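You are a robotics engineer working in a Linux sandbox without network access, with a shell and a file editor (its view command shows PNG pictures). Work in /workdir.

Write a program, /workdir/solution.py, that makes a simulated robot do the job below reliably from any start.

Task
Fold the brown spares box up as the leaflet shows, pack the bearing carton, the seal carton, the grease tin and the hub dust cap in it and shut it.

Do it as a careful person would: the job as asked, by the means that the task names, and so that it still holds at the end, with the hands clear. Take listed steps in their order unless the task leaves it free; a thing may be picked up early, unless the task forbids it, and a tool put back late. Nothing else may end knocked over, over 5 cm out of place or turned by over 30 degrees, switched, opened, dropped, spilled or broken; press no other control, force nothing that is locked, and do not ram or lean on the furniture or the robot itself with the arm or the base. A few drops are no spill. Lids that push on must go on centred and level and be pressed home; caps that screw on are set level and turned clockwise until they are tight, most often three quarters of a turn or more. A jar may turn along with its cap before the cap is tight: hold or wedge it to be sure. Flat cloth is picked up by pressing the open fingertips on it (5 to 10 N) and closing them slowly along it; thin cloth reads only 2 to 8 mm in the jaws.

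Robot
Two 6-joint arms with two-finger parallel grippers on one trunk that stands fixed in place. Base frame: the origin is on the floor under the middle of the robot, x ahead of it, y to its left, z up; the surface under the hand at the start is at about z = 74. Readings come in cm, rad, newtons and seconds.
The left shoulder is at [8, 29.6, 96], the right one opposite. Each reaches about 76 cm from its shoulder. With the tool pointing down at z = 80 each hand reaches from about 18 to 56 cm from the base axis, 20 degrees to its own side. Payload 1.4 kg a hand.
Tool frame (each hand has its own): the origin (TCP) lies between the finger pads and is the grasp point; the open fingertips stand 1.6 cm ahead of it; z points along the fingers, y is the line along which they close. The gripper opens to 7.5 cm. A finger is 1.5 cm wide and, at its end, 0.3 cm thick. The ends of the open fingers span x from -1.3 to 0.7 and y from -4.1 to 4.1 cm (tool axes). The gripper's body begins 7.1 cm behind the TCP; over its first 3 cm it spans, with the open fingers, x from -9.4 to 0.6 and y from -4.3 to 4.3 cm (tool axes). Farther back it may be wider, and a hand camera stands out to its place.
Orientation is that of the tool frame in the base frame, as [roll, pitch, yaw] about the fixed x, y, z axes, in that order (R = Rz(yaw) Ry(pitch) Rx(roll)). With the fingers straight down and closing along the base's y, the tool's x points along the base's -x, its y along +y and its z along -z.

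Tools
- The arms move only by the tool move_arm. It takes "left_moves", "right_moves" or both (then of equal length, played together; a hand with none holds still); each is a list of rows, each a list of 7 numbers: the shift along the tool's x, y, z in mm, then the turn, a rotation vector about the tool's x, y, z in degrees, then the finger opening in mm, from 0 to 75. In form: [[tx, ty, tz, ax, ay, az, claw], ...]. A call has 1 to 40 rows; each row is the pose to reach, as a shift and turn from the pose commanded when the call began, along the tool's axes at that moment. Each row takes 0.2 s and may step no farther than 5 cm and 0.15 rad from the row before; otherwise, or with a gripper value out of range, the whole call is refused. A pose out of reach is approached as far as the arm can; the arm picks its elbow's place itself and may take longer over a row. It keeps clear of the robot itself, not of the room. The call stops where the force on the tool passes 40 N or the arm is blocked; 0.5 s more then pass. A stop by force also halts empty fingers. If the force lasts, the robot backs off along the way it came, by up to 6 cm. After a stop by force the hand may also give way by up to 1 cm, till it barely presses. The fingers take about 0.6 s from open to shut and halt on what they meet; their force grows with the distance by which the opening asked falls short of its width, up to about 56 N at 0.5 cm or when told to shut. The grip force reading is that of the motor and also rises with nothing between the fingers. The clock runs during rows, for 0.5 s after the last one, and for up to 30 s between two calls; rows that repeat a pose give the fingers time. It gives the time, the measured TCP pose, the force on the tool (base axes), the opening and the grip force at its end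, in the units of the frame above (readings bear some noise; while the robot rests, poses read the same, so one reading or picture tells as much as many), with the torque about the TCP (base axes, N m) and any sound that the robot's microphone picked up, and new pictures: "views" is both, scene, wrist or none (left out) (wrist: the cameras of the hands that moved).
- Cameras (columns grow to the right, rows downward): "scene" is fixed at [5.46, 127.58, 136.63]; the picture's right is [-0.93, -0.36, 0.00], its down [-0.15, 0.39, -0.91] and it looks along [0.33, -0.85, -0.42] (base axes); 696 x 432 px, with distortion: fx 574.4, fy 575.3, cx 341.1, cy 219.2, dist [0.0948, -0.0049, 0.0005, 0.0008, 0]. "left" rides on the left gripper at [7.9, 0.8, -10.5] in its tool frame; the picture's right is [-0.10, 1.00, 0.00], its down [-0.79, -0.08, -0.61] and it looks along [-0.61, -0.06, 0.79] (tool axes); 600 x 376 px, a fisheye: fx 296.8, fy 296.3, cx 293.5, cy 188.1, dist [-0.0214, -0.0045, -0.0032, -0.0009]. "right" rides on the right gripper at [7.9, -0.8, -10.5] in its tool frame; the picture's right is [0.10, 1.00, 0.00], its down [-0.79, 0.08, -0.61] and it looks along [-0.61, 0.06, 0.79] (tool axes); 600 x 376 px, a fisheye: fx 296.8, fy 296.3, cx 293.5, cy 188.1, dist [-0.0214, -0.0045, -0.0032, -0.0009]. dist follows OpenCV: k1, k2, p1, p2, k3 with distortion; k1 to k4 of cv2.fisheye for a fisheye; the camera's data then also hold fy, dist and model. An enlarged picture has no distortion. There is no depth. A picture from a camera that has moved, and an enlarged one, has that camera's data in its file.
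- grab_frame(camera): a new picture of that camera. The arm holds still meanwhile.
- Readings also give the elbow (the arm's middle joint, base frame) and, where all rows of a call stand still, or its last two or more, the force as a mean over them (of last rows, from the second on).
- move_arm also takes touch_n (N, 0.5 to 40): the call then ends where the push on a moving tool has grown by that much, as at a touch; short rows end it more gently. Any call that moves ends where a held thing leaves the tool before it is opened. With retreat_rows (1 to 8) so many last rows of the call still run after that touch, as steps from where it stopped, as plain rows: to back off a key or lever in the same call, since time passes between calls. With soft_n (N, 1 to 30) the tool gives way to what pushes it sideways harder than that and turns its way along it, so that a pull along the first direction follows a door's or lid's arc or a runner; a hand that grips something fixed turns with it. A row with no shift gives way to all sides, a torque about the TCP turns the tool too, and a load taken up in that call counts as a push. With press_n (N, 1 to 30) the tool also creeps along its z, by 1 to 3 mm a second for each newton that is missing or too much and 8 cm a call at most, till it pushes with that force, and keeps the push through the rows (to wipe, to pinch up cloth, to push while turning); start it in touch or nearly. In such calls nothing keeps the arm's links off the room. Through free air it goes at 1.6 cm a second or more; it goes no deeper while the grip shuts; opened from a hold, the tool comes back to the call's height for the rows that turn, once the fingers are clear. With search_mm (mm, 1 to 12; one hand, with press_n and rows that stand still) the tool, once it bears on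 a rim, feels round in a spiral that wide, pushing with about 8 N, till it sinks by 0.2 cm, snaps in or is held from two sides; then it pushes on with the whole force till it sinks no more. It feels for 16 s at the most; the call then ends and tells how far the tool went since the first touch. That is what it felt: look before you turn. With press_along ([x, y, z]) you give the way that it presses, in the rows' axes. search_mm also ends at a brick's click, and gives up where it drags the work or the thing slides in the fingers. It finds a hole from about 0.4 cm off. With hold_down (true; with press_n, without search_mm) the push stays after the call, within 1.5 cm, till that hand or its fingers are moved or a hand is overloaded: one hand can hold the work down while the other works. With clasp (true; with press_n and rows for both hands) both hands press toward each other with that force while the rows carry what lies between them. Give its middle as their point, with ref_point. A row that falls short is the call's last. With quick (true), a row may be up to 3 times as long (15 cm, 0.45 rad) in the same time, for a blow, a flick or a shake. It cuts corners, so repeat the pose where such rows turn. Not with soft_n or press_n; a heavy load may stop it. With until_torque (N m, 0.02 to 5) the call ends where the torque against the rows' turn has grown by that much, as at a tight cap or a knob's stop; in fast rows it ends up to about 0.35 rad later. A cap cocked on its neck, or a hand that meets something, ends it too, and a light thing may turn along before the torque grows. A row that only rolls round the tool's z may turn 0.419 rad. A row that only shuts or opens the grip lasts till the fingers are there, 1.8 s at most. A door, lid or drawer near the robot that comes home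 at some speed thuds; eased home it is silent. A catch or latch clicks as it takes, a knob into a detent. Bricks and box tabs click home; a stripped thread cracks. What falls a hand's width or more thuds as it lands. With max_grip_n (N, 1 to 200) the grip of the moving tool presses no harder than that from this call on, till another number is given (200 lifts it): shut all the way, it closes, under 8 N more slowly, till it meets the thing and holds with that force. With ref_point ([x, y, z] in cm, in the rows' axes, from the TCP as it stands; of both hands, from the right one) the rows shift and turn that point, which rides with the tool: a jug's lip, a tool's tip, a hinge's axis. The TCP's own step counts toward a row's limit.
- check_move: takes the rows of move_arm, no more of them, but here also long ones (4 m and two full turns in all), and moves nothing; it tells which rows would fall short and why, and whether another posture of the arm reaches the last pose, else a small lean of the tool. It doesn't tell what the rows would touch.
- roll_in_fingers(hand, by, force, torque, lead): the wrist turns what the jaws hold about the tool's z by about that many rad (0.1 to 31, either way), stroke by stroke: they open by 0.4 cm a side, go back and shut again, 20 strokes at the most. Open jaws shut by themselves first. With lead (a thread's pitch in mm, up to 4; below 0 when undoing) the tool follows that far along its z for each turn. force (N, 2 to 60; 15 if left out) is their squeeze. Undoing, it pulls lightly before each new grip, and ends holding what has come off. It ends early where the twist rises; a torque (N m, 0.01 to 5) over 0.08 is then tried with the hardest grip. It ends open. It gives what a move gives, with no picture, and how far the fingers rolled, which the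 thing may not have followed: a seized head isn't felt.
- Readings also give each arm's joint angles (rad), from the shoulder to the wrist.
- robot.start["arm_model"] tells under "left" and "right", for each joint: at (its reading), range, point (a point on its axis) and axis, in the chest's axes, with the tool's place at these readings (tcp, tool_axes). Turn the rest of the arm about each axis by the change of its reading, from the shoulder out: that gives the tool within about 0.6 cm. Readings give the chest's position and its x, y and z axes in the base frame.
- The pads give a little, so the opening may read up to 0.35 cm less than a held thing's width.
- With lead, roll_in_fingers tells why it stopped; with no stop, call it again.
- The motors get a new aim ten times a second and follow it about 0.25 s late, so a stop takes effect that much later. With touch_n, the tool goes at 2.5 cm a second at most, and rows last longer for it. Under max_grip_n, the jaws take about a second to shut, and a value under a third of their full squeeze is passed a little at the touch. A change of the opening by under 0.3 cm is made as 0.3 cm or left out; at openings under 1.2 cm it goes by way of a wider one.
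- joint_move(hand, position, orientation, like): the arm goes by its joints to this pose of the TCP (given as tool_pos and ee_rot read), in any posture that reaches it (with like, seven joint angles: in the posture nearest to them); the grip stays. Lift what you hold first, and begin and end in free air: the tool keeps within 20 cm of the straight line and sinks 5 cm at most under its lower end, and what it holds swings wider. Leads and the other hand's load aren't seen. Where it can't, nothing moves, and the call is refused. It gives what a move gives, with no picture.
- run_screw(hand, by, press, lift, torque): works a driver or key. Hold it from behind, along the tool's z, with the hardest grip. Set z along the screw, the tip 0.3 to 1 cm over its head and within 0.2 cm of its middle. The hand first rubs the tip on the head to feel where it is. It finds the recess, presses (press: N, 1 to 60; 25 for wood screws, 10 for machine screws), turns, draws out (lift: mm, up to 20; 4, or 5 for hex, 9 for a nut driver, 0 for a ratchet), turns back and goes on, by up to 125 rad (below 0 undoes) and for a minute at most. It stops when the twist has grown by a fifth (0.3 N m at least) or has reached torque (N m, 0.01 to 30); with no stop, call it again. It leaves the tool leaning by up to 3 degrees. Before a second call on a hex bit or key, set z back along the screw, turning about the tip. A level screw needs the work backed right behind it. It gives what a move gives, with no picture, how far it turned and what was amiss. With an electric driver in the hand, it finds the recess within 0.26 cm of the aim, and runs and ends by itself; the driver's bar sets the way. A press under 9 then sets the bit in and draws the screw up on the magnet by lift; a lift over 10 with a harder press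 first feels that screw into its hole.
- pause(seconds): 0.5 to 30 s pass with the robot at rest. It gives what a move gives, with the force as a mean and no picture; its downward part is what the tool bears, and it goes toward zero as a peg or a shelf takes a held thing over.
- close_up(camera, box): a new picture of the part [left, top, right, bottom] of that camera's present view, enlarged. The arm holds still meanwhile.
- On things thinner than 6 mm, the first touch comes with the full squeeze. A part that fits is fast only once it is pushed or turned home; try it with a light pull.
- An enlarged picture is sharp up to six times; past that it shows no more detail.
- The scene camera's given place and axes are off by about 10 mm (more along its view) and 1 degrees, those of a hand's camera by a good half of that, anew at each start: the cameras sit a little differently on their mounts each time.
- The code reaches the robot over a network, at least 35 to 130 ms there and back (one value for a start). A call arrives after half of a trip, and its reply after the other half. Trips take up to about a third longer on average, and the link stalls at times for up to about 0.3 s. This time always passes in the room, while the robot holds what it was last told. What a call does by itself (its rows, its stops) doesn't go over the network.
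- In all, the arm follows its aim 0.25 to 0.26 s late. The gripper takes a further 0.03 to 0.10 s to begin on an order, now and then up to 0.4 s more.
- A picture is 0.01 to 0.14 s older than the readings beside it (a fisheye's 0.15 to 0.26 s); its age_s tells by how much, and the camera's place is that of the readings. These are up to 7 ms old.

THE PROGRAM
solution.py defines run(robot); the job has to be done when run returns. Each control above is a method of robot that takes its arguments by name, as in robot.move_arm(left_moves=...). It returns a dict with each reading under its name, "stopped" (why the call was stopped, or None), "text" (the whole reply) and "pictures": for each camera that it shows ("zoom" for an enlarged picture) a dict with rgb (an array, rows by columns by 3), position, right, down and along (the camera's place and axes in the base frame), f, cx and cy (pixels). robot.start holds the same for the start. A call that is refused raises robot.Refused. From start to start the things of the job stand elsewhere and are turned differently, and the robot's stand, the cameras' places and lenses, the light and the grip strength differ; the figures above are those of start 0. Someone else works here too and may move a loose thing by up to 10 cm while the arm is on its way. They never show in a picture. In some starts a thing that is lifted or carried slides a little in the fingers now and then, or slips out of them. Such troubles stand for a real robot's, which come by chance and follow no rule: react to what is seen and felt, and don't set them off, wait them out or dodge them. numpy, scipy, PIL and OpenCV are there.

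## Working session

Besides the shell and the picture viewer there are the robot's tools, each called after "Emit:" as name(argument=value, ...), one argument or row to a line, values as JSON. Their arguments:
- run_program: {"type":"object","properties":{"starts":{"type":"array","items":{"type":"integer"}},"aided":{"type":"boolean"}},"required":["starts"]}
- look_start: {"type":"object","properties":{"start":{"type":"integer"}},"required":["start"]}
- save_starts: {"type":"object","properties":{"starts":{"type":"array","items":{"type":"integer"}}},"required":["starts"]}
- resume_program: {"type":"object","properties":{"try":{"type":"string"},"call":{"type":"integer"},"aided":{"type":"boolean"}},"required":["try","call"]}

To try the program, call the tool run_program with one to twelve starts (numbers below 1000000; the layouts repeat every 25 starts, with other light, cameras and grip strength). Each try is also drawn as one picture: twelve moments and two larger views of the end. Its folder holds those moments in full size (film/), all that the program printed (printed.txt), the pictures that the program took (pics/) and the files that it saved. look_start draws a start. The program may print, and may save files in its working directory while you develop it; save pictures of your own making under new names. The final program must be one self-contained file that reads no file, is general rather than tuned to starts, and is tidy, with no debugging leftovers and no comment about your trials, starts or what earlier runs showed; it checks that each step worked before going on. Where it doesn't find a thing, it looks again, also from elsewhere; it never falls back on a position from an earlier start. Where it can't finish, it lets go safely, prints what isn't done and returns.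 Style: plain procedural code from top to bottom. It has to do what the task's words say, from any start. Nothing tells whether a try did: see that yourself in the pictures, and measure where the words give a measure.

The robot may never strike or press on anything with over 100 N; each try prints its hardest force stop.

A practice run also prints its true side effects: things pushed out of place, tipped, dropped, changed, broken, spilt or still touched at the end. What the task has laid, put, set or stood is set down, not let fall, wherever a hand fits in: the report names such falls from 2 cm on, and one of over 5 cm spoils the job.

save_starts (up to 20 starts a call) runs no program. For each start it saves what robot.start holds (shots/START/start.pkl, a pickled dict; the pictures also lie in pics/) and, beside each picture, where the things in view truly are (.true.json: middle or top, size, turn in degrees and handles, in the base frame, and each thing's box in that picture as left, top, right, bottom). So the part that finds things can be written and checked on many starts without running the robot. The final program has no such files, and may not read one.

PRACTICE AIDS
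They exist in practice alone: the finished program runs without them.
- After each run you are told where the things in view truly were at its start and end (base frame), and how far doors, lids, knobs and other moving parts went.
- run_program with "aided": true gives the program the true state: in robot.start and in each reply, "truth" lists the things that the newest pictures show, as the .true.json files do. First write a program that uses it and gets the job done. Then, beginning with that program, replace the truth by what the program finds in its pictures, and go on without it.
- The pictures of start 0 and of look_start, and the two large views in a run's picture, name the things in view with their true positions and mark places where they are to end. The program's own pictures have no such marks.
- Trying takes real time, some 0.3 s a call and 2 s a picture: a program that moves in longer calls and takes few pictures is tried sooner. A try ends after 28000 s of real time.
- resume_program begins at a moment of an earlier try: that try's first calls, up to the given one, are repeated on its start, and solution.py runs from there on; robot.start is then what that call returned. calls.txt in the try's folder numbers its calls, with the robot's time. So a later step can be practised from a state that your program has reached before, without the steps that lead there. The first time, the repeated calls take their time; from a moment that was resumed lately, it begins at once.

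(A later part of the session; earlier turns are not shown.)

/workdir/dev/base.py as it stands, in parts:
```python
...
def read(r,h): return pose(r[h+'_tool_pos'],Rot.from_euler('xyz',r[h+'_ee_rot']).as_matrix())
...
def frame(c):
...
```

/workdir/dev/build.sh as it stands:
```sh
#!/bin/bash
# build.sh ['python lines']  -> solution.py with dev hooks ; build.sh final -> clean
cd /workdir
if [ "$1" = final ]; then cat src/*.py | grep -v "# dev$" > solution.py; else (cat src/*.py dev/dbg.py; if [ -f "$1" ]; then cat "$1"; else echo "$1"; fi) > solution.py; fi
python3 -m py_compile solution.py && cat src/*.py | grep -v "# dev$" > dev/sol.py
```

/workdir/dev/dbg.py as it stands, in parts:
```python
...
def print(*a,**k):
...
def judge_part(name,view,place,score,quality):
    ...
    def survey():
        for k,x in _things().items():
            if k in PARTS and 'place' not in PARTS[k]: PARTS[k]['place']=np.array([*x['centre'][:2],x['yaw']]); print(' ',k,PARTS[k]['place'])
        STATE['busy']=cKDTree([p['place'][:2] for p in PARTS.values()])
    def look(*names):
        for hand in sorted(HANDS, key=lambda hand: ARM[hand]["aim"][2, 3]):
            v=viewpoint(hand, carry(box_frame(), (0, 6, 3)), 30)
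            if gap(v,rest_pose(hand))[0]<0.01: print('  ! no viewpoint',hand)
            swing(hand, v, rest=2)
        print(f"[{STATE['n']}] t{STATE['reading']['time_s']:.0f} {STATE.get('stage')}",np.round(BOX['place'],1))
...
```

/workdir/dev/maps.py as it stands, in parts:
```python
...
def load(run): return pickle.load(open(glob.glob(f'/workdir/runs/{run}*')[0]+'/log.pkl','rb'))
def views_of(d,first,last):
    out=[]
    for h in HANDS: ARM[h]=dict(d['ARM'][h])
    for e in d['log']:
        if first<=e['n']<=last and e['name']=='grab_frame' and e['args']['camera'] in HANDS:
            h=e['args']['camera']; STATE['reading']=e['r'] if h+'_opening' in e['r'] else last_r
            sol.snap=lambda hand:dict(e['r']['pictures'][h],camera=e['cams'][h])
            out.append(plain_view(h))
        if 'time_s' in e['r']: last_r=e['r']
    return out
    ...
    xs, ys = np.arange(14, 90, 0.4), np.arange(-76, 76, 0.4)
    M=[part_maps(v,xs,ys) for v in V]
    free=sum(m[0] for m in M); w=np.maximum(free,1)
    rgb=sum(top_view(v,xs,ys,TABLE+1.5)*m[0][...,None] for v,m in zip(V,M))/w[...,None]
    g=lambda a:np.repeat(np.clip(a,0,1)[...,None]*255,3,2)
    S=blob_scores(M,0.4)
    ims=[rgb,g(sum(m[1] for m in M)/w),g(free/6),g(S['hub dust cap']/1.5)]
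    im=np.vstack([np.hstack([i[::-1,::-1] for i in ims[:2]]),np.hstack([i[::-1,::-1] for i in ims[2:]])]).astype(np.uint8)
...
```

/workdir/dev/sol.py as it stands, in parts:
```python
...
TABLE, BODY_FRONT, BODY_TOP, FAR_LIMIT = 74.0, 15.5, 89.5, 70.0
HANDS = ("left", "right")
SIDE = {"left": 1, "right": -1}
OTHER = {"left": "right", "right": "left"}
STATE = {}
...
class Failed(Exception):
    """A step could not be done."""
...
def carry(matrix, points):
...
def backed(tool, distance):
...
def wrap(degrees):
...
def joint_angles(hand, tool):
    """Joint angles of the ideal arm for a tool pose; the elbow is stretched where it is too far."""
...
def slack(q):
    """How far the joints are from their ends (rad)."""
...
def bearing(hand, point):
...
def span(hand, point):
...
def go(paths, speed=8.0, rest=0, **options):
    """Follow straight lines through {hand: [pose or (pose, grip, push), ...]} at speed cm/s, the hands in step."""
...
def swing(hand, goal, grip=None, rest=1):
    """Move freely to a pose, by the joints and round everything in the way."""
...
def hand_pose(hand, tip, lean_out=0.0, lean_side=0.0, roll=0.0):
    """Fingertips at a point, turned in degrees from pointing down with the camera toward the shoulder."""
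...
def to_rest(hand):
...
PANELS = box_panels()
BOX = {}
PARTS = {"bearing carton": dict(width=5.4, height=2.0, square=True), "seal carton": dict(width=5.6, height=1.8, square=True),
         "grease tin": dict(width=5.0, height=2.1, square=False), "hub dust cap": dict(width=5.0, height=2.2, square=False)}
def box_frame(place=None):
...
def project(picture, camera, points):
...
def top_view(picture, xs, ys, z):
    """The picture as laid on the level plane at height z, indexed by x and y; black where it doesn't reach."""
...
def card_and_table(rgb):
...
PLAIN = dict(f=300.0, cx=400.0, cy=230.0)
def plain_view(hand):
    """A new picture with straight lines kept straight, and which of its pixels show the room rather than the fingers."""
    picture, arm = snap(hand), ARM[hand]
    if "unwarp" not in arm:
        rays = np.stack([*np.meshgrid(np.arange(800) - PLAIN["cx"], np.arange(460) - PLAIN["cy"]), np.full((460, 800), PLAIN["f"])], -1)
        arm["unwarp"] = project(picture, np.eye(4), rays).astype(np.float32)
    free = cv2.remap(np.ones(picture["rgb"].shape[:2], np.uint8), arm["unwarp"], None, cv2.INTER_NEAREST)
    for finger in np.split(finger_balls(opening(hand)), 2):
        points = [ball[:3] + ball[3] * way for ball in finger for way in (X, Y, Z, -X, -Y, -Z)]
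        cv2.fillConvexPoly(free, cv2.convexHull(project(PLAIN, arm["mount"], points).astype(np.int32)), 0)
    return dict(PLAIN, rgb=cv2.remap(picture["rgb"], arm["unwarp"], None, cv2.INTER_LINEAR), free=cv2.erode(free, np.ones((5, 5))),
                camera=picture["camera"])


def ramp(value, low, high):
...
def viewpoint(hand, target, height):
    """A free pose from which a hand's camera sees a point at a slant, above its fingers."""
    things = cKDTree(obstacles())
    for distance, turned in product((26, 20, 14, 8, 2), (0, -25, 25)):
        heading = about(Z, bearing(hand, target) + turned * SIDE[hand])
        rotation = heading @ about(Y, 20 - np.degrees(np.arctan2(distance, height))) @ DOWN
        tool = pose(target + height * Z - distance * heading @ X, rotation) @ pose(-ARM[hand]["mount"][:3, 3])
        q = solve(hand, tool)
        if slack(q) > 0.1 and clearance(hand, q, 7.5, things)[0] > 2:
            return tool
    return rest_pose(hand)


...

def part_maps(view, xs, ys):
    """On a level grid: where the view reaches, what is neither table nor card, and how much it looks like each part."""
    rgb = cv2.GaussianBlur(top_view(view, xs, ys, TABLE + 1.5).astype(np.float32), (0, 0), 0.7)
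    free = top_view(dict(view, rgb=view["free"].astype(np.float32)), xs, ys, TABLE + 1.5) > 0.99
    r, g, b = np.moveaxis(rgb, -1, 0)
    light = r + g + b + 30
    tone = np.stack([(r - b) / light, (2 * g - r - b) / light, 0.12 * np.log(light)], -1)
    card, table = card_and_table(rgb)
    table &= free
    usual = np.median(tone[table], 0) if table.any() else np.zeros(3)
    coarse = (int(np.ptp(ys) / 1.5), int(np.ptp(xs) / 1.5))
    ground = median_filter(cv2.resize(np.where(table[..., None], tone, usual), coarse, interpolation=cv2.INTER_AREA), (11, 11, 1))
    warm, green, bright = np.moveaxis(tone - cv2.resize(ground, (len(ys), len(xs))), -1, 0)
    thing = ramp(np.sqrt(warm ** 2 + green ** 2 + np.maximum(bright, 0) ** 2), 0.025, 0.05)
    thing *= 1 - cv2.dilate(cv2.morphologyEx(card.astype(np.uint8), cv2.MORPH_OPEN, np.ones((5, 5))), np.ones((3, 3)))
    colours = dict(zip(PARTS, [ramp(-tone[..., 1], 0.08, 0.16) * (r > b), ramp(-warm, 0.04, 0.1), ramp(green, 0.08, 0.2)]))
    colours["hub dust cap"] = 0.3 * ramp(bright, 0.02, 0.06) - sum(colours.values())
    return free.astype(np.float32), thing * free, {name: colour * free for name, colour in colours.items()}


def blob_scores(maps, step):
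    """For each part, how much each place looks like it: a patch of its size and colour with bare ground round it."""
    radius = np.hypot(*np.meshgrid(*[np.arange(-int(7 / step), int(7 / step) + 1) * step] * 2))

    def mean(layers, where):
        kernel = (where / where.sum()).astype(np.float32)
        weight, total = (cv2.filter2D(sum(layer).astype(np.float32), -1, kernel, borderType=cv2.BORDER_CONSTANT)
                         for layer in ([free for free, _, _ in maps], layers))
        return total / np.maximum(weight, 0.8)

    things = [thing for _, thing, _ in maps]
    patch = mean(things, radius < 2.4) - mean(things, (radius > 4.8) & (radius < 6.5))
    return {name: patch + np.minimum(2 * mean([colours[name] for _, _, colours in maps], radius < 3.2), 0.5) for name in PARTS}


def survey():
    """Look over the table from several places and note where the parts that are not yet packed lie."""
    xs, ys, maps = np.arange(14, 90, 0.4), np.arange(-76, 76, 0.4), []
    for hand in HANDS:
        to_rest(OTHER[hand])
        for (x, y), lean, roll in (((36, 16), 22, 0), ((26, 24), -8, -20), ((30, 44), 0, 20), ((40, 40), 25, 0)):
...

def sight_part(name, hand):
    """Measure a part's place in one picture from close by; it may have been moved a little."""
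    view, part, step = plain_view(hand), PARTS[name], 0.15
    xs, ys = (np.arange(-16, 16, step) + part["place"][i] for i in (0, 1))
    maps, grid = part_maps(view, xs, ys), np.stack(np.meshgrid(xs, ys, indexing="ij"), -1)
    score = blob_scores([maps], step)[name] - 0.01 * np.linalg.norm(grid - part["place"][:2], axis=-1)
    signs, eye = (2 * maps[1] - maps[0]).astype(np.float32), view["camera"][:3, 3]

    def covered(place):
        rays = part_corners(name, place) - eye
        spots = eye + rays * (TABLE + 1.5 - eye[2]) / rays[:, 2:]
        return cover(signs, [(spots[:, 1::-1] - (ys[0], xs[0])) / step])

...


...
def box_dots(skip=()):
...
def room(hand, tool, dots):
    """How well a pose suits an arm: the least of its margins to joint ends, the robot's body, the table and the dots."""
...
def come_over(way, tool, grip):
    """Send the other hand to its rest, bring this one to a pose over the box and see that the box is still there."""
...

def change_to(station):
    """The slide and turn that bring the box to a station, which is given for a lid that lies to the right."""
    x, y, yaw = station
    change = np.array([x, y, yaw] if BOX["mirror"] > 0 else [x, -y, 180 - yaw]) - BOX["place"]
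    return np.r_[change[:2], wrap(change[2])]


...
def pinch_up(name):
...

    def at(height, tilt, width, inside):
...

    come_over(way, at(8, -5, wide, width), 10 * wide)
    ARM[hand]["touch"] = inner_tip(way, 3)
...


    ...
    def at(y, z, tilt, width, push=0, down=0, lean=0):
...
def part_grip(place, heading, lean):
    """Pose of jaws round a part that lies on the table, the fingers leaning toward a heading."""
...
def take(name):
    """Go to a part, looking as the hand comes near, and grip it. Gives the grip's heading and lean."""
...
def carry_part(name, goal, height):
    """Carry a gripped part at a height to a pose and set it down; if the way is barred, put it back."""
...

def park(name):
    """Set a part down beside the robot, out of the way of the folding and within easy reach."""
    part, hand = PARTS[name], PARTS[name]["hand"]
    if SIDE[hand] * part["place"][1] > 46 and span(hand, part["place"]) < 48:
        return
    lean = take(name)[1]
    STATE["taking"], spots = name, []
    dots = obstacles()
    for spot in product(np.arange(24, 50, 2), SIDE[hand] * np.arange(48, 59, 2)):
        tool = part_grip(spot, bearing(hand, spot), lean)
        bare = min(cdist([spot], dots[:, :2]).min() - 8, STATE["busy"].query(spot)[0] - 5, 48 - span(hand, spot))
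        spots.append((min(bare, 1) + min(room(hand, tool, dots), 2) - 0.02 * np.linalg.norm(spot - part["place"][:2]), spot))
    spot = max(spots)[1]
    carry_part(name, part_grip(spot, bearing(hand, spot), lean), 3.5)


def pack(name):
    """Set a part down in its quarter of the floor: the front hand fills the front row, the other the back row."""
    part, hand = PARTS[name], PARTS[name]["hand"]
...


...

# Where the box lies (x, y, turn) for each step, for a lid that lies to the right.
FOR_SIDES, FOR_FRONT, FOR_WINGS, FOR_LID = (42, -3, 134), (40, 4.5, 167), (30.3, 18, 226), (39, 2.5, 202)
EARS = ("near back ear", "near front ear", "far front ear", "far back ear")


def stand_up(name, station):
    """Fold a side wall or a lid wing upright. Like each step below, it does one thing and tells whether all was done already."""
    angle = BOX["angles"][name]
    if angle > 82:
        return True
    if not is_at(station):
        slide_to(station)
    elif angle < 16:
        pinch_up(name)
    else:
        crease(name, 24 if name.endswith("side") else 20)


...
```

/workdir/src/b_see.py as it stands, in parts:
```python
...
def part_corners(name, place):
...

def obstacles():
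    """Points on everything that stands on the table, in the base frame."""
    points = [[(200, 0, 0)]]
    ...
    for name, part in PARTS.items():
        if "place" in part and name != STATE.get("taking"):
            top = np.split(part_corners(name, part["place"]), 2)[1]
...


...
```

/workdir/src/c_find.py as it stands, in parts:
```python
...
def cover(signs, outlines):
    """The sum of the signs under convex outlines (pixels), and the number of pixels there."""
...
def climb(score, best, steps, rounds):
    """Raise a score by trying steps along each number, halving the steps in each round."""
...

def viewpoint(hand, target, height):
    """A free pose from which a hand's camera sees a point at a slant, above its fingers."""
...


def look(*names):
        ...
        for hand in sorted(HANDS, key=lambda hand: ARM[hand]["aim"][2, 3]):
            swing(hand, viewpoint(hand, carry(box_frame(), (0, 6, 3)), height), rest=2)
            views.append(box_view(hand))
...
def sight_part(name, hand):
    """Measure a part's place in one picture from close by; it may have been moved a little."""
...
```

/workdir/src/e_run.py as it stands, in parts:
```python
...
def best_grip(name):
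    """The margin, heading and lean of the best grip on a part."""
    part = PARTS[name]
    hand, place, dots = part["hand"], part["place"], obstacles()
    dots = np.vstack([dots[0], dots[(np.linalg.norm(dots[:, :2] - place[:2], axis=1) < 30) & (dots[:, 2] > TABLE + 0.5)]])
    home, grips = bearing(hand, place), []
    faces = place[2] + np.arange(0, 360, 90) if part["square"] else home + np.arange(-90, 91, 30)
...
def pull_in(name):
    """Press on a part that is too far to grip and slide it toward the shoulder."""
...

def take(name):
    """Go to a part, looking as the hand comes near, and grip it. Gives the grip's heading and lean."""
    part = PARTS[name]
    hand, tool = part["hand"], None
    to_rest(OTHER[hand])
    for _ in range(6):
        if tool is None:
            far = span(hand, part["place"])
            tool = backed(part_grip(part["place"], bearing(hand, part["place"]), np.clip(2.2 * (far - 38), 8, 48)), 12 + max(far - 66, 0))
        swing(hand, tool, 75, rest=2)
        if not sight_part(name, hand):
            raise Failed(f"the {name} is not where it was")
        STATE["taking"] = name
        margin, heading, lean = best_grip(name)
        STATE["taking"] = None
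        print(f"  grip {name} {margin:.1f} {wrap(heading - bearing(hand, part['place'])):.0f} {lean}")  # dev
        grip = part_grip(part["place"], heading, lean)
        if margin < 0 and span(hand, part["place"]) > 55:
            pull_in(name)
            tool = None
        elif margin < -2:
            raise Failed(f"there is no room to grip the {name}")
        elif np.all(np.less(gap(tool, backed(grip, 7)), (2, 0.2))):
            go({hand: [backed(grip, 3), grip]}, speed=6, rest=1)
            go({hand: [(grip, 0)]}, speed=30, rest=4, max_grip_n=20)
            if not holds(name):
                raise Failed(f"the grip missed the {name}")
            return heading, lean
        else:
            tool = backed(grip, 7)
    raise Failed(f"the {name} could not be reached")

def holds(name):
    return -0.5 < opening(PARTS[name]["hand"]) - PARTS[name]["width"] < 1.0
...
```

View /tmp/a.png

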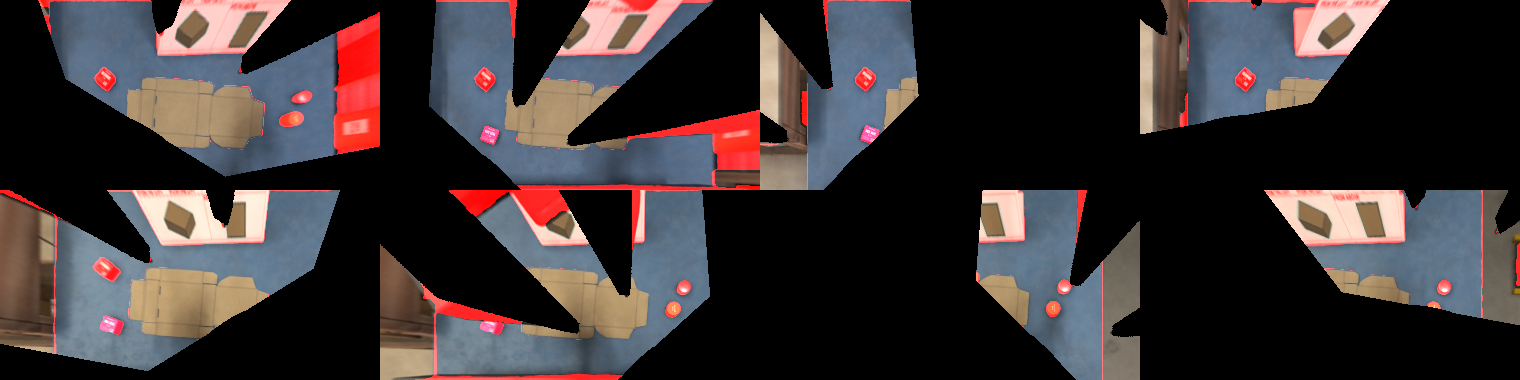

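```bash
cd /workdir && python3 - <<'EOF'
import re
p='src/c_find.py'; s=open(p).read()
s=s.replace('''        points = [ball[:3] + ball[3] * way for ball in finger for way in (X, Y, Z, -X, -Y, -Z)]
        cv2.fillConvexPoly(free, cv2.convexHull(project(PLAIN, arm["mount"], points).astype(np.int32)), 0)
''','''        points = [ball[:3] + ball[3] * way for ball in finger for way in (X, Y, Z, -X, -Y, -Z, 1.7 * np.sign(ball[1]) * Y + X)]
        cv2.fillConvexPoly(free, cv2.convexHull(project(PLAIN, arm["mount"], points).astype(np.int32)), 0)
    free[380:] = 0
''')
s=s.replace("for distance, turned in product((26, 20, 14, 8, 2), (0, -25, 25)):","for distance, turned in product((26, 32, 20, 38, 14, 8, 2), (0, -25, 25)):")
a=s.index("def part_maps"); b=s.index("def sight_part")
s=s[:a]+'''def part_maps(view, xs, ys):
    """On a level grid: where the view reaches, what isn't bare table, what isn't card either, and each part's colour."""
    eye = view["camera"][:3, 3]
    rgb = cv2.GaussianBlur(top_view(view, xs, ys, TABLE + 1.5).astype(np.float32), (0, 0), 0.7)
    free = top_view(dict(view, rgb=view["free"].astype(np.float32)), xs, ys, TABLE + 1.5) > 0.99
    free &= np.hypot(xs[:, None] - eye[0], ys - eye[1]) < 1.7 * (eye[2] - TABLE)
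    free = cv2.erode(free.astype(np.uint8), np.ones((3, 3))) > 0
    r, g, b = np.moveaxis(rgb, -1, 0)
    light = r + g + b + 30
    tone = np.stack([(r - b) / light, (2 * g - r - b) / light, 0.12 * np.log(light)], -1)
    card, table = card_and_table(rgb)
    table &= free
    usual = np.median(tone[table], 0) if table.any() else np.zeros(3)
    coarse = (int(np.ptp(ys) / 1.5), int(np.ptp(xs) / 1.5))
    ground = median_filter(cv2.resize(np.where(table[..., None], tone, usual), coarse, interpolation=cv2.INTER_AREA), (11, 11, 1))
    warm, green, bright = np.moveaxis(tone - cv2.resize(ground, (len(ys), len(xs))), -1, 0)
    busy = ramp(np.sqrt(warm ** 2 + green ** 2 + np.maximum(bright, 0) ** 2), 0.025, 0.05)
    card = cv2.dilate(cv2.morphologyEx(card.astype(np.uint8), cv2.MORPH_OPEN, np.ones((5, 5))), np.ones((3, 3)))
    maps = dict(zip(PARTS, [ramp(-tone[..., 1], 0.08, 0.16) * (r > b), ramp(-warm, 0.04, 0.1), ramp(green, 0.08, 0.2)]))
    maps["hub dust cap"] = 0.3 * ramp(bright, 0.02, 0.06) - sum(maps.values())
    maps.update(free=1, busy=busy, thing=busy * (1 - card))
    return {key: (layer * free).astype(np.float32) for key, layer in maps.items()}


def blob_score(name, maps, step):
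    """How much each place looks like a part: a patch of its size and colour with bare ground round it."""
    radius = np.hypot(*np.meshgrid(*[np.arange(-int(6 / step), int(6 / step) + 1) * step] * 2))
    rim = 4.5 if PARTS[name]["square"] else 3.6

    def mean(key, where):
        kernel = (where / where.sum()).astype(np.float32)
        weight, total = (cv2.filter2D(sum(layers[k] for layers in maps), -1, kernel, borderType=cv2.BORDER_CONSTANT) for k in ("free", key))
        return total / np.maximum(weight, 0.8)

    ring = mean("thing", (radius > rim) & (radius < rim + 1.3))
    return mean("thing", radius < 2.2) - 2.5 * ring + np.minimum(2 * mean(name, radius < 3.2), 0.5)


def survey():
    """Look over the table from several places; note where it is bare and where the parts that are not yet packed lie."""
    xs, ys, maps = np.arange(14, 86, 0.4), np.arange(-72, 72, 0.4), []
    for hand in HANDS:
        to_rest(OTHER[hand])
        for x, y, lean, heading in ((27, 42, -2, 10), (27, 14, -2, 0), (44, 10, 14, 0), (44, 40, 14, 5)):
            tip = [x, y * SIDE[hand], 100]
            swing(hand, hand_pose(hand, tip, lean, 0, heading * SIDE[hand] - bearing(hand, tip)), 75, rest=2)
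            maps.append(part_maps(plain_view(hand), xs, ys))
    to_rest(HANDS[-1])
    grid = np.stack(np.meshgrid(xs, ys, indexing="ij"), -1)
    taken = np.zeros(grid.shape[:2], bool)
    for name, part in PARTS.items():
        if "packed" not in part:
            score = np.where(taken, 0, blob_score(name, maps, 0.4))
            best = np.unravel_index(score.argmax(), score.shape)
            print(f"  survey {name} {grid[best].round(1)} {score[best]:.2f} next {score[np.linalg.norm(grid - grid[best], axis=-1) > 5].max():.2f}")  # dev
            if score[best] < 0.6:
                raise Failed(f"the {name} was not found")
            part["place"] = np.r_[grid[best], 0]
        taken |= np.linalg.norm(grid - part["place"][:2], axis=-1) < 5
    busy = 2 * sum(layers["busy"] for layers in maps) >= sum(layers["free"] for layers in maps)
    STATE["busy"] = cKDTree(grid[(median_filter(busy, 5)) & ~taken])


'''+s[b:]
s=s.replace('''score = blob_scores([maps], step)[name] - 0.01''','''score = blob_score(name, [maps], step) - 0.01''')
s=s.replace('''signs, eye = (2 * maps[1] - maps[0]).astype(np.float32), view["camera"][:3, 3]''','''signs, eye = 2 * maps["thing"] - maps["free"], view["camera"][:3, 3]''')
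open(p,'w').write(s)

p='src/d_fold.py'; s=open(p).read()
s=s.replace('''def change_to(station):
    """The slide and turn that bring the box to a station, which is given for a lid that lies to the right."""
    x, y, yaw = station
    change = np.array([x, y, yaw] if BOX["mirror"] > 0 else [x, -y, 180 - yaw]) - BOX["place"]
    return np.r_[change[:2], wrap(change[2])]
''','''# Where the box lies (x, y, turn) for each step, for a lid that lies to the right.
STATIONS = FOR_SIDES, FOR_FRONT, FOR_WINGS, FOR_LID = (42, -3, 134), (40, 4.5, 167), (30.3, 18, 226), (39, 2.5, 202)


def change_to(station):
    """The slide and turn that bring the box to a station."""
    x, y, yaw = station
    change = np.array([x, y, yaw] if BOX["mirror"] > 0 else [x, -y, 180 - yaw]) - BOX["place"]
    return np.r_[change[:2], wrap(change[2])]


def swept_ground():
    """Points on the table that the box passes over on its way through all the stations."""
    stops = [BOX["place"]] + [BOX["place"] + change_to(station) for station in STATIONS]
    flat = np.vstack([panel["dots"] for panel in PANELS.values()])
    return cKDTree(np.vstack([carry(box_frame(place), flat)[:, :2] for a, b in zip(stops, stops[1:]) for place in np.linspace(a, b, 8)]))
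''')
s=s.replace("come_over(way, at(8, -5, wide, width), 10 * wide)","come_over(way, at(5.5, -5, wide, width), 10 * wide)")
open(p,'w').write(s)

p='src/e_run.py'; s=open(p).read()
s=s.replace('''# Where the box lies (x, y, turn) for each step, for a lid that lies to the right.
FOR_SIDES, FOR_FRONT, FOR_WINGS, FOR_LID = (42, -3, 134), (40, 4.5, 167), (30.3, 18, 226), (39, 2.5, 202)
''','')
a=s.index("def park"); b=s.index("def pack")
s=s[:a]+'''def park(name):
    """Set a part down beside the robot, out of the way of the folding and within easy reach."""
    part, hand, swept = PARTS[name], PARTS[name]["hand"], swept_ground()
    if swept.query(part["place"][:2])[0] > 7 and span(hand, part["place"]) < 52:
        return
    lean = take(name)[1]
    others = [other["place"][:2] for other in PARTS.values() if other is not part]
    dots, spots = box_dots(), []
    for spot in product(range(24, 60), SIDE[hand] * np.arange(32, 60)):
        spare = min(swept.query(spot)[0] - 5, 1.5 * (STATE["busy"].query(spot)[0] - 3), cdist([spot], others).min() - 8,
                    0.5 * (54 - span(hand, spot)), room(hand, part_grip(spot, bearing(hand, spot), lean), dots[::20]), 4)
        spots.append((spare - 0.02 * np.linalg.norm(spot - part["place"][:2]), spot))
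    spot = max(spots)[1]
    print("  park", name, np.round(max(spots)[0], 1), np.array(spot))  # dev
    carry_part(name, part_grip(spot, bearing(hand, spot), lean), 3.5)


'''+s[b:]
open(p,'w').write(s)
s=open('dev/maps.py').read()
s=s.replace("m[0] for","m['free'] for").replace("m[0][","m['free'][").replace("m[1] for","m['thing'] for").replace("S=blob_scores(M,0.4)","S={k:blob_score(k,M,0.4) for k in PARTS}").replace("g(free/6)","g(sum(m['busy'] for m in M)/w+(free==0)*.5)")
open('dev/maps.py','w').write(s)
s=open('dev/dbg.py').read()
s=s.replace("STATE['busy']=cKDTree([p['place'][:2] for p in PARTS.values()])","c=carry(box_frame(),8*Y)[1]; STATE['busy']=cKDTree([(x,y) for x in range(14,90) for y in (max(c-57,-68),min(c+60,70))])")
open('dev/dbg.py','w').write(s)
EOF
dev/build.sh '' && python3 dev/maps.py 056 45 64 && python3 - <<'EOF'
import sys; sys.path.insert(0,'/workdir/dev')
from sol import *
for x, y, lean, heading in ((27, 42, -2, 10), (27, 14, -2, 0), (44, 10, 14, 0), (44, 40, 14, 5)):
    tip=[x,y,100]; T=hand_pose('left',tip,lean,0,heading-bearing('left',tip)); q=joint_angles('left',T); print(q.round(2),slack(q).round(2),T[:3,0].round(2),carry(T,[7.9,.8,-10.5]).round())
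EOF
pkill -f dev/dry; pkill -f runpy; for s in $(seq 15 24); do echo "== $s $(tail -1 /tmp/dry/$s.txt)"; grep -v "let_go.*raise_front" /tmp/dry/$s.txt | grep -E '!|Trying|Not fin|route|Error|grip .* -[0-9.]+ -?[0-9]+ [0-9]+$' | head -5; done 2>/dev/null
```

```text
[-0.47  0.08  1.6   1.49  1.57 -0.29] 0.04 [-0.98 -0.17  0.03] [ 19.  42. 112.]
[0.56 0.15 1.53 1.5  1.57 0.56] 0.04 [-1.   -0.    0.03] [ 19.  15. 112.]
[0.44 0.59 0.91 1.4  1.56 0.44] 0.13 [-0.98 -0.01 -0.21] [ 34.  12. 110.]
[-0.24  0.42  1.16  1.32  1.58 -0.15] 0.22 [-0.97 -0.08 -0.24] [ 33.  39. 110.]
== 15 calls 315 t 950 cpu 38
  ! come_over:1065 pinch_up:1170 {'slack': (-0.04, 'l J3 row16/17')}
== 16 calls 325 t 970 cpu 39
== 17 calls 312 t 944 cpu 39
  ! no viewpoint left
== 18 calls 322 t 971 cpu 39
== 19 calls 324 t 979 cpu 40
  ! come_over:1065 pinch_up:1170 {'slack': (-0.05, 'l J3 row16/17')}
== 20   way far lid wing left [0, 1] 30 0 0.5
  ! no viewpoint left
== 21 
== 22 
== 23 
== 24 
```

View /tmp/a.png

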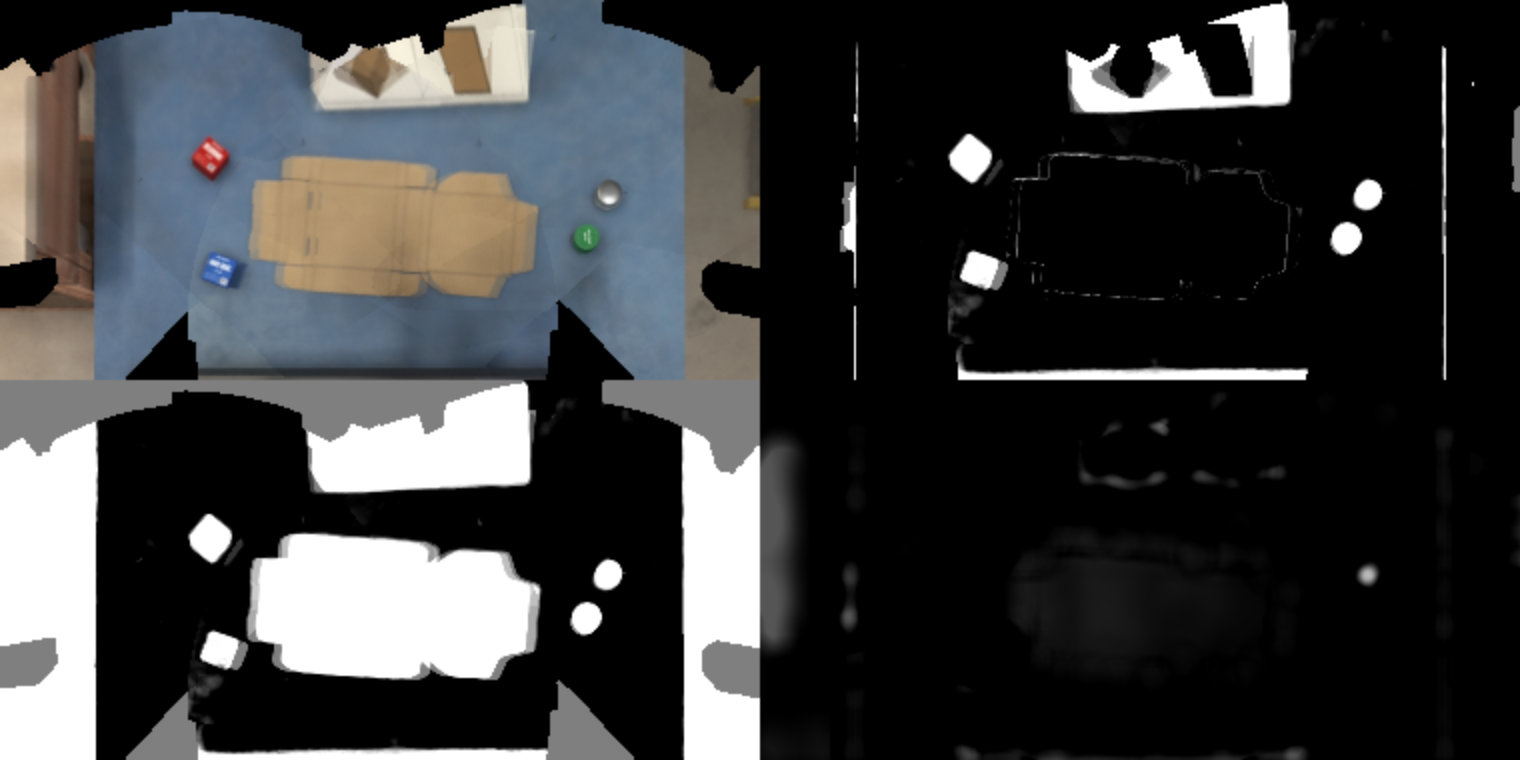

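```bash
cd /workdir && python3 - <<'EOF'
p='src/c_find.py'; s=open(p).read()
s=s.replace('''    eye = view["camera"][:3, 3]
    rgb = cv2.Gaussian''','''    eye, grid = view["camera"][:3, 3], np.stack(np.meshgrid(xs, ys, indexing="ij"), -1)
    rgb = cv2.Gaussian''')
s=s.replace("free &= np.hypot(xs[:, None] - eye[0], ys - eye[1]) < 1.7 * (eye[2] - TABLE)","free &= np.linalg.norm(grid - eye[:2], axis=-1) < 1.7 * (eye[2] - TABLE)")
s=s.replace('''    card = cv2.dilate(cv2.morph''','''    card &= cKDTree(box_dots()[:, :2]).query(grid, distance_upper_bound=6)[0] < 6
    card = cv2.dilate(cv2.morph''')
s=s.replace("((27, 42, -2, 10), (27, 14, -2, 0),","((26, 42, 1, 10), (26, 14, 1, 0),").replace("tip = [x, y * SIDE[hand], 100]","tip = [x, y * SIDE[hand], 99]")
open(p,'w').write(s)
s=open('dev/maps.py').read()
s=s.replace("    out=[]\n","    out=[]\n").replace("            sol.snap=","            BOX.update(e['box']); sol.snap=")
open('dev/maps.py','w').write(s)
EOF
dev/build.sh '' && (dev/dry 7 | head -24 & dev/dry 10 | head -24; wait)
```

```text
box [42.   8.5 19. ] -1
  bearing carton [31.8 48.5 52. ]
  seal carton [ 52.9  36.5 179. ]
  grease tin [ 66.2 -22.8 162. ]
  hub dust cap [ 46.9 -35.7 -52. ]
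[2] park bearing carton
  grip bearing carton 3.0 16 12
  park bearing carton 3.9 [32 53]
[12] park seal carton
  grip seal carton 3.0 -9 12
  park seal carton 3.7 [47 50]
[22] park hub dust cap
[22] park grease tin
  grip grease tin 3.0 0 30
  park grease tin 3.4 [ 48 -48]
[35] t74 park grease tin [42.   8.5 19. ]
  slide right (0, -17.7) 1
  slide left (-10.4, 26) 1
[43] t100 the near side wall [42.   3.8 42. ]
  way near side left [0, -1] 10 0 5.0
[52] t124 the near side wall [42.   3.8 42. ]
  way near side left [0, -1] 15 4 3.3
[63] t162 the near side wall [42.   3.8 42. ]
  way far side left [0, -1] 0 -4 5.6
box [ 51.9  11.9 174. ] 1
  bearing carton [  36.9   47.5 -178. ]
  seal carton [ 65.8  36.4 129. ]
  grease tin [ 37.4 -26.6 -14. ]
  hub dust cap [ 26.2   1.2 -16. ]
[2] park bearing carton
[2] park seal carton
  grip seal carton 3.0 33 40
  park seal carton 3.7 [50 42]
[12] park grease tin
  grip grease tin 3.0 0 12
  park grease tin 3.7 [ 41 -41]
[23] park hub dust cap
  grip hub dust cap 3.0 30 12
  park hub dust cap 2.8 [ 31 -59]
[35] t84 park hub dust cap [ 51.9  11.9 174. ]
  slide left (0, -17.7) 1
  slide right (-10.4, 26) 1
[43] t112 the near side wall [ 43.5  -0.8 140. ]
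  slide left (0, -17.7) 1
  slide right (-10.4, 26) 1
[51] t135 the near side wall [ 42.2  -2.7 134.9]
  way near side right [0, -1] 0 -4 5.6
[60] t160 the near side wall [ 42.2  -2.7 134.9]
```

Emit:
run_program(
  starts=[8],
  aided=true,
)

```text
start 8: the program ran to its end; ended at 443 s after 204 calls; force stops 0; side effects: none; picture: runs/057_start8/film.png
truly, at the start (base frame, cm): brown spares box middle [44.7, 5.0, 74.1], turned 176.0 degrees; bearing carton middle [57.9, 33.8, 75.0], turned -130.0 degrees; brown spares box inside top [44.7, 4.8, 74.3], turned 176.0 degrees; seal carton middle [35.3, 32.0, 74.9], turned -110.0 degrees; grease tin middle [41.4, -41.4, 75.1], turned 3.0 degrees; hub dust cap middle [50.4, -45.9, 75.1], turned -155.0 degrees; brown spares box right back ear middle [32.5, -5.9, 74.1], turned to 0.0 degrees (shut 90.0, open 0.0); brown spares box right lid wing middle [32.7, -17.7, 74.1], turned to 0.0 degrees (shut 90.0, open 0.0); brown spares box back wall middle [43.8, -6.8, 74.1], turned to -0.0 degrees (shut 90.0, open 0.0); brown spares box lid middle [43.0, -18.1, 74.1], turned to 0.0 degrees (shut 90.0, open 0.0); brown spares box right side middle [33.4, 5.8, 74.1], turned to 0.0 degrees (shut 90.0, open 0.0); brown spares box lid flap middle [42.2, -28.9, 74.1], turned to 0.0 degrees (shut 90.0, open 0.0); brown spares box left lid wing middle [53.2, -19.2, 74.1], turned to 0.0 degrees (shut 90.0, open 0.0); brown spares box left back ear middle [55.1, -7.6, 74.1], turned to 0.0 degrees (shut 90.0, open 0.0); brown spares box right front ear middle [34.3, 17.5, 74.1], turned to -0.0 degrees (shut 90.0, open 0.0); brown spares box left side middle [56.0, 4.1, 74.1], turned to 0.0 degrees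 (shut 90.0, open 0.0)
truly, at the end (base frame, cm): brown spares box middle [44.7, 5.0, 74.1], turned 176.0 degrees; bearing carton middle [66.8, 38.4, 75.0], turned -131.0 degrees; brown spares box inside top [44.7, 4.8, 74.3], turned 176.0 degrees; seal carton middle [35.3, 32.0, 74.9], turned -110.0 degrees; grease tin middle [41.4, -41.4, 75.1], turned 3.0 degrees; hub dust cap middle [50.4, -45.9, 75.1], turned -155.0 degrees; brown spares box lid flap middle [42.2, -28.9, 74.1], turned to 0.0 degrees (shut 90.0, open 0.0); brown spares box right lid wing middle [32.7, -17.7, 74.1], turned to 0.0 degrees (shut 90.0, open 0.0); brown spares box right front ear middle [34.3, 17.5, 74.1], turned to -0.0 degrees (shut 90.0, open 0.0); brown spares box inner wall middle [46.0, 22.7, 74.1], turned to -0.0 degrees (shut 90.0, open 0.0); brown spares box lid middle [43.0, -18.1, 74.1], turned to 0.0 degrees (shut 90.0, open 0.0); brown spares box wall top middle [45.8, 19.7, 74.1], turned to -0.0 degrees (shut 90.0, open 0.0); brown spares box front wall middle [45.6, 16.7, 74.1], turned to -0.0 degrees (shut 90.0, open 0.0); brown spares box left lid wing middle [53.2, -19.2, 74.1], turned to 0.0 degrees (shut 90.0, open 0.0); brown spares box right back ear middle [32.5, -5.9, 74.1], turned to 0.0 degrees (shut 90.0, open 0.0); brown spares box right side middle [33.4, 5.8, 74.1], turned to 0.0 degrees (shut 90.0, open 0.0)
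truly, parts that move: brown spares box right back ear turns from 90 (shut) to 0 (open) degrees: 0 at the start, 0 to 0 on the way, 0 at the end; brown spares box right lid wing turns from 90 (shut) to 0 (open) degrees: 0 at the start, 0 to 0 on the way, 0 at the end; brown spares box back wall turns from 90 (shut) to 0 (open) degrees: -0 at the start, -0 to -0 on the way, -0 at the end; brown spares box lid turns from 90 (shut) to 0 (open) degrees: 0 at the start, 0 to 0 on the way, 0 at the end; brown spares box right side turns from 90 (shut) to 0 (open) degrees: 0 at the start, 0 to 0 on the way, 0 at the end; brown spares box lid flap turns from 90 (shut) to 0 (open) degrees: 0 at the start, 0 to 0 on the way, 0 at the end; brown spares box left lid wing turns from 90 (shut) to 0 (open) degrees: 0 at the start, 0 to 0 on the way, 0 at the end; brown spares box left back ear turns from 90 (shut) to 0 (open) degrees: 0 at the start, 0 to 0 on the way, 0 at the end
```

```bash
cd /workdir; W=200 dev/o
```

```text
/workdir/runs/057_start8
gauge [ 0.7 -0.1 -0.2]
  survey bearing carton [58.  33.6] 1.19 next 1.00
  survey seal carton [35.6 31.6] 1.45 next 1.00
  survey grease tin [ 42.  -41.2] 1.31 next 0.97
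  survey hub dust cap [ 50.8 -45.6] 1.06 next 0.69
[64] park hub dust cap
[64] park grease tin
[64] park bearing carton
[66] bearing carton 58.7,33.8 err -0.1,0.2,0 score 1.43 q 1.00
  grip bearing carton 3.0 -44 12
[68] bearing carton 58.7,33.6 err -0.0,0.0,0 score 1.50 q 1.00
  grip bearing carton 3.0 -44 20
Trying again: the grip missed the bearing carton.
[76] t177 park bearing carton: 45.4,4.9,176 err -0.0,0.0,0.2 sh 0.98 
  survey bearing carton [66.8 38.4] 1.20 next 1.00
  survey seal carton [35.6 31.6] 1.45 next 1.00
  survey grease tin [ 42.  -41.2] 1.32 next 0.97
  survey hub dust cap [ 50.4 -45.6] 1.05 next 0.66
[97] bearing carton 56.7,49.3 err -11.0,11.1,25 score 0.63 q 0.15
Trying again: the bearing carton is not where it was.
[103] t234 park bearing carton: 45.4,4.9,176 err 0.0,-0.0,-0.2 sh 0.98 
  survey bearing carton [66.8 38.4] 1.22 next 1.00
  survey seal carton [35.6 31.6] 1.45 next 1.00
  survey grease tin [ 42.  -41.2] 1.32 next 0.97
  survey hub dust cap [ 50.8 -45.6] 1.06 next 0.64
[124] bearing carton 55.8,48.8 err -11.8,10.6,44 score 0.64 q 0.16
Trying again: the bearing carton is not where it was.
[130] t290 park bearing carton: 45.4,4.8,176 err -0.0,-0.1,0.2 sh 0.98 
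  survey bearing carton [66.8 38. ] 1.20 next 1.00
  survey seal carton [35.6 31.6] 1.45 next 1.00
  survey grease tin [ 42.  -41.2] 1.32 next 0.98
  survey hub dust cap [ 50.8 -45.6] 1.07 next 0.66
[151] bearing carton 55.7,48.5 err -12.0,10.3,45 score 0.65 q 0.17
Trying again: the bearing carton is not where it was.
[157] t347 park bearing carton: 45.3,4.8,176 err -0.1,-0.0,0.2 sh 0.98 
  survey bearing carton [66.8 38.4] 1.23 next 1.00
  survey seal carton [35.6 31.6] 1.45 next 1.00
  survey grease tin [ 42.  -41.2] 1.30 next 0.97
  survey hub dust cap [ 50.8 -45.2] 1.06 next 0.64
[178] bearing carton 57.3,49.4 err -10.4,11.2,9 score 0.65 q 0.19
Trying again: the bearing carton is not where it was.
[184] t404 park bearing carton: 45.3,4.8,176 err -0.1,-0.1,0.2 sh 0.98 
  survey bearing carton [66.8 38. ] 1.20 next 1.00
  survey seal carton [35.6 31.6] 1.45 next 1.00
  survey grease tin [ 42.  -41.2] 1.32 next 0.98
  survey hub dust cap [ 50.8 -45.6] 1.07 next 0.62
Not finished: the bearing carton could not be moved.
    (204) end: box 44.7,5.0,176  |
calls 204 t 443 cpu 34
```

```bash
cd /workdir && python3 - <<'EOF'
p='src/c_find.py'; s=open(p).read()
s=s.replace('''def viewpoint(hand, target, height):''','''def viewpoint(hand, target, height, distances):''')
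s=s.replace("product((26, 32, 20, 38, 14, 8, 2), (0, -25, 25))","product(distances, (0, -25, 25))")
s=s.replace("(0, 6, 3)), height), rest=2)","(0, 6, 3)), height, (26, 32, 20, 38, 14, 8, 2)), rest=2)")
s=s.replace('''def part_maps(view, xs, ys):''','''def part_maps(view, xs, ys, slope):''').replace("< 1.7 * (eye[2] - TABLE)","< slope * (eye[2] - TABLE)").replace("part_maps(plain_view(hand), xs, ys))","part_maps(plain_view(hand), xs, ys, 1.7))")
a=s.index("def sight_part")
s=s[:a]+'''def sight_part(name, search):
    """Measure a part's place in one picture of its hand's camera, searching round the known place or only at it."""
    part, step = PARTS[name], 0.15
    view, start = plain_view(part["hand"]), part["place"]
    xs, ys = (np.arange(-16, 16, step) + start[i] for i in (0, 1))
    maps, grid = part_maps(view, xs, ys, 6), np.stack(np.meshgrid(xs, ys, indexing="ij"), -1)
    signs, eye = 2 * maps["thing"] - maps["free"], view["camera"][:3, 3]

    def covered(place):
        rays = part_corners(name, place) - eye
        spots = eye + rays * (TABLE + 1.5 - eye[2]) / rays[:, 2:]
        return cover(signs, [(spots[:, 1::-1] - (ys[0], xs[0])) / step])

    if search:
        score = blob_score(name, [maps], step) - 0.01 * np.linalg.norm(grid - start[:2], axis=-1)
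        start = np.r_[grid[np.unravel_index(score.argmax(), score.shape)], 0]
    place, value = max((climb(lambda place: covered(place)[0], start + turned * Z, (0.6, 0.6, 10), 4)
                        for turned in ((0, 30, 60) if search and part["square"] else (0,))), key=lambda fit: fit[1])
    judge_part(name, view, place, score.max() if search else 0, value / max(covered(place)[1], 1))  # dev
    if value < 0.4 * covered(place)[1] or (score.max() < 0.6 if search else np.linalg.norm((place - start)[:2]) > 2):
        return False
    part["place"] = place
    return True


def find_part(name):
    """Look down on a part from above and measure its place."""
    hand = PARTS[name]["hand"]
    swing(hand, viewpoint(hand, np.r_[PARTS[name]["place"][:2], TABLE + 1], 30, (10, 15, 20, 25, 30, 36, 4)), 75, rest=2)
    return sight_part(name, True)
'''
open(p,'w').write(s)

p='src/e_run.py'; s=open(p).read()
a=s.index("def take"); b=s.index("def holds")
s=s[:a]+'''def take(name):
    """Go to a part, looking again when the fingers are just above it, and grip it. Gives the grip's lean."""
    part = PARTS[name]
    hand = part["hand"]
    to_rest(OTHER[hand])
    for _ in range(5):
        if not find_part(name):
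            raise Failed(f"the {name} is not where it was")
        margin, heading, lean = best_grip(name)
        print(f"  grip {name} {margin:.1f} {wrap(heading - bearing(hand, part['place'])):.0f} {lean}")  # dev
        if margin < 0 and span(hand, part["place"]) > 55:
            pull_in(name)
            continue
        if margin < -2:
            raise Failed(f"there is no room to grip the {name}")
        grip, above = part_grip(part["place"], heading, lean), 3.2 / np.cos(np.radians(lean))
        swing(hand, backed(grip, 8))
        go({hand: [backed(grip, above)]}, speed=6, rest=2)
        if sight_part(name, False):
            grip = part_grip(part["place"], heading, lean)
            go({hand: [backed(grip, above - 0.5), grip]}, speed=6, rest=1)
            go({hand: [(grip, 0)]}, speed=30, rest=4, max_grip_n=20)
            if holds(name):
                return lean
            go({hand: [(grip, 75)]}, speed=30, rest=2)
        go({hand: [backed(grip, 8)]})
    raise Failed(f"the {name} could not be gripped")


'''+s[b:]
s=s.replace("take(name)[1]","take(name)").replace("not sight_part(name, hand)","not find_part(name)")
s=s.replace('''    hand, place, dots = part["hand"], part["place"], obstacles()
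    dots = np.vstack([dots[0], dots[(np.linalg.norm(dots[:, :2] - place[:2], axis=1) < 30) & (dots[:, 2] > TABLE + 0.5)]])
''','''    hand, place, dots = part["hand"], part["place"], obstacles(name)
    dots = np.vstack([dots[0], dots[(np.linalg.norm(dots[:, :2] - place[:2], axis=1) < 30) & (dots[:, 2] > TABLE + 0.5)]])
''')
open(p,'w').write(s)
p='src/b_see.py'; s=open(p).read()
s=s.replace('''def obstacles():
    """Points on everything that stands on the table, in the base frame."""''','''def obstacles(but=None):
    """Points on everything that stands on the table, in the base frame."""''').replace('''name != STATE.get("taking")''','''name not in (but, STATE.get("taking"))''')
open(p,'w').write(s)
s=open('dev/dbg.py').read()
s=s.replace("(0, 6, 3)), 30)","(0, 6, 3)), 30,(26, 32, 20, 38, 14, 8, 2))")
open('dev/dbg.py','w').write(s)
s=open('dev/maps.py').read()
s=s.replace("part_maps(v,xs,ys)","part_maps(v,xs,ys,1.7)")
open('dev/maps.py','w').write(s)
EOF
dev/build.sh 'RESUME=("057",96) if 0 else None' && (dev/dry 12 | head -16 & dev/dry 19 | head -14; wait); python3 -c "
import pickle; d=pickle.load(open('runs/057_start8/marks.pkl','rb')); print({k:v['STATE']['stage'] for k,v in d['marks'].items()})"
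```

```text
box [  48.2   -1.3 -164. ] 1
  bearing carton [ 75.2  20.9 149. ]
  seal carton [ 33.9  28.2 -29. ]
  grease tin [ 27.4 -10.5 -91. ]
  hub dust cap [ 32.6 -43.8 -32. ]
[2] park hub dust cap
  grip hub dust cap 3.0 0 12
  park hub dust cap 3.9 [ 33 -47]
[13] park seal carton
  grip seal carton 3.0 -25 12
  park seal carton 3.7 [40 42]
[25] park bearing carton
  grip bearing carton -6.5 -24 12
  grip bearing carton 3.0 -24 40
  park bearing carton 3.6 [51 35]
[39] park grease tin
box [ 51.1   7.1 153. ] 1
  bearing carton [ 72.3  32.6 -43. ]
  seal carton [  30.5   18.  -176. ]
  grease tin [  49.1  -37.8 -155. ]
  hub dust cap [ 55.9 -28.4  94. ]
[2] park grease tin
  grip grease tin 3.0 0 12
  park grease tin 3.9 [ 50 -42]
[13] park bearing carton
  grip bearing carton 3.0 27 48
  park bearing carton 3.6 [51 38]
[25] park hub dust cap
  grip hub dust cap 3.0 0 12
  park hub dust cap 3.6 [ 38 -42]
{46: 'survey', 64: 'park bearing carton', 95: 'park bearing carton', 122: 'park bearing carton', 149: 'park bearing carton', 176: 'park bearing carton'}
```

```bash
cd /workdir && dev/build.sh 'RESUME=("057",95)'
```

```text
(no output)
```

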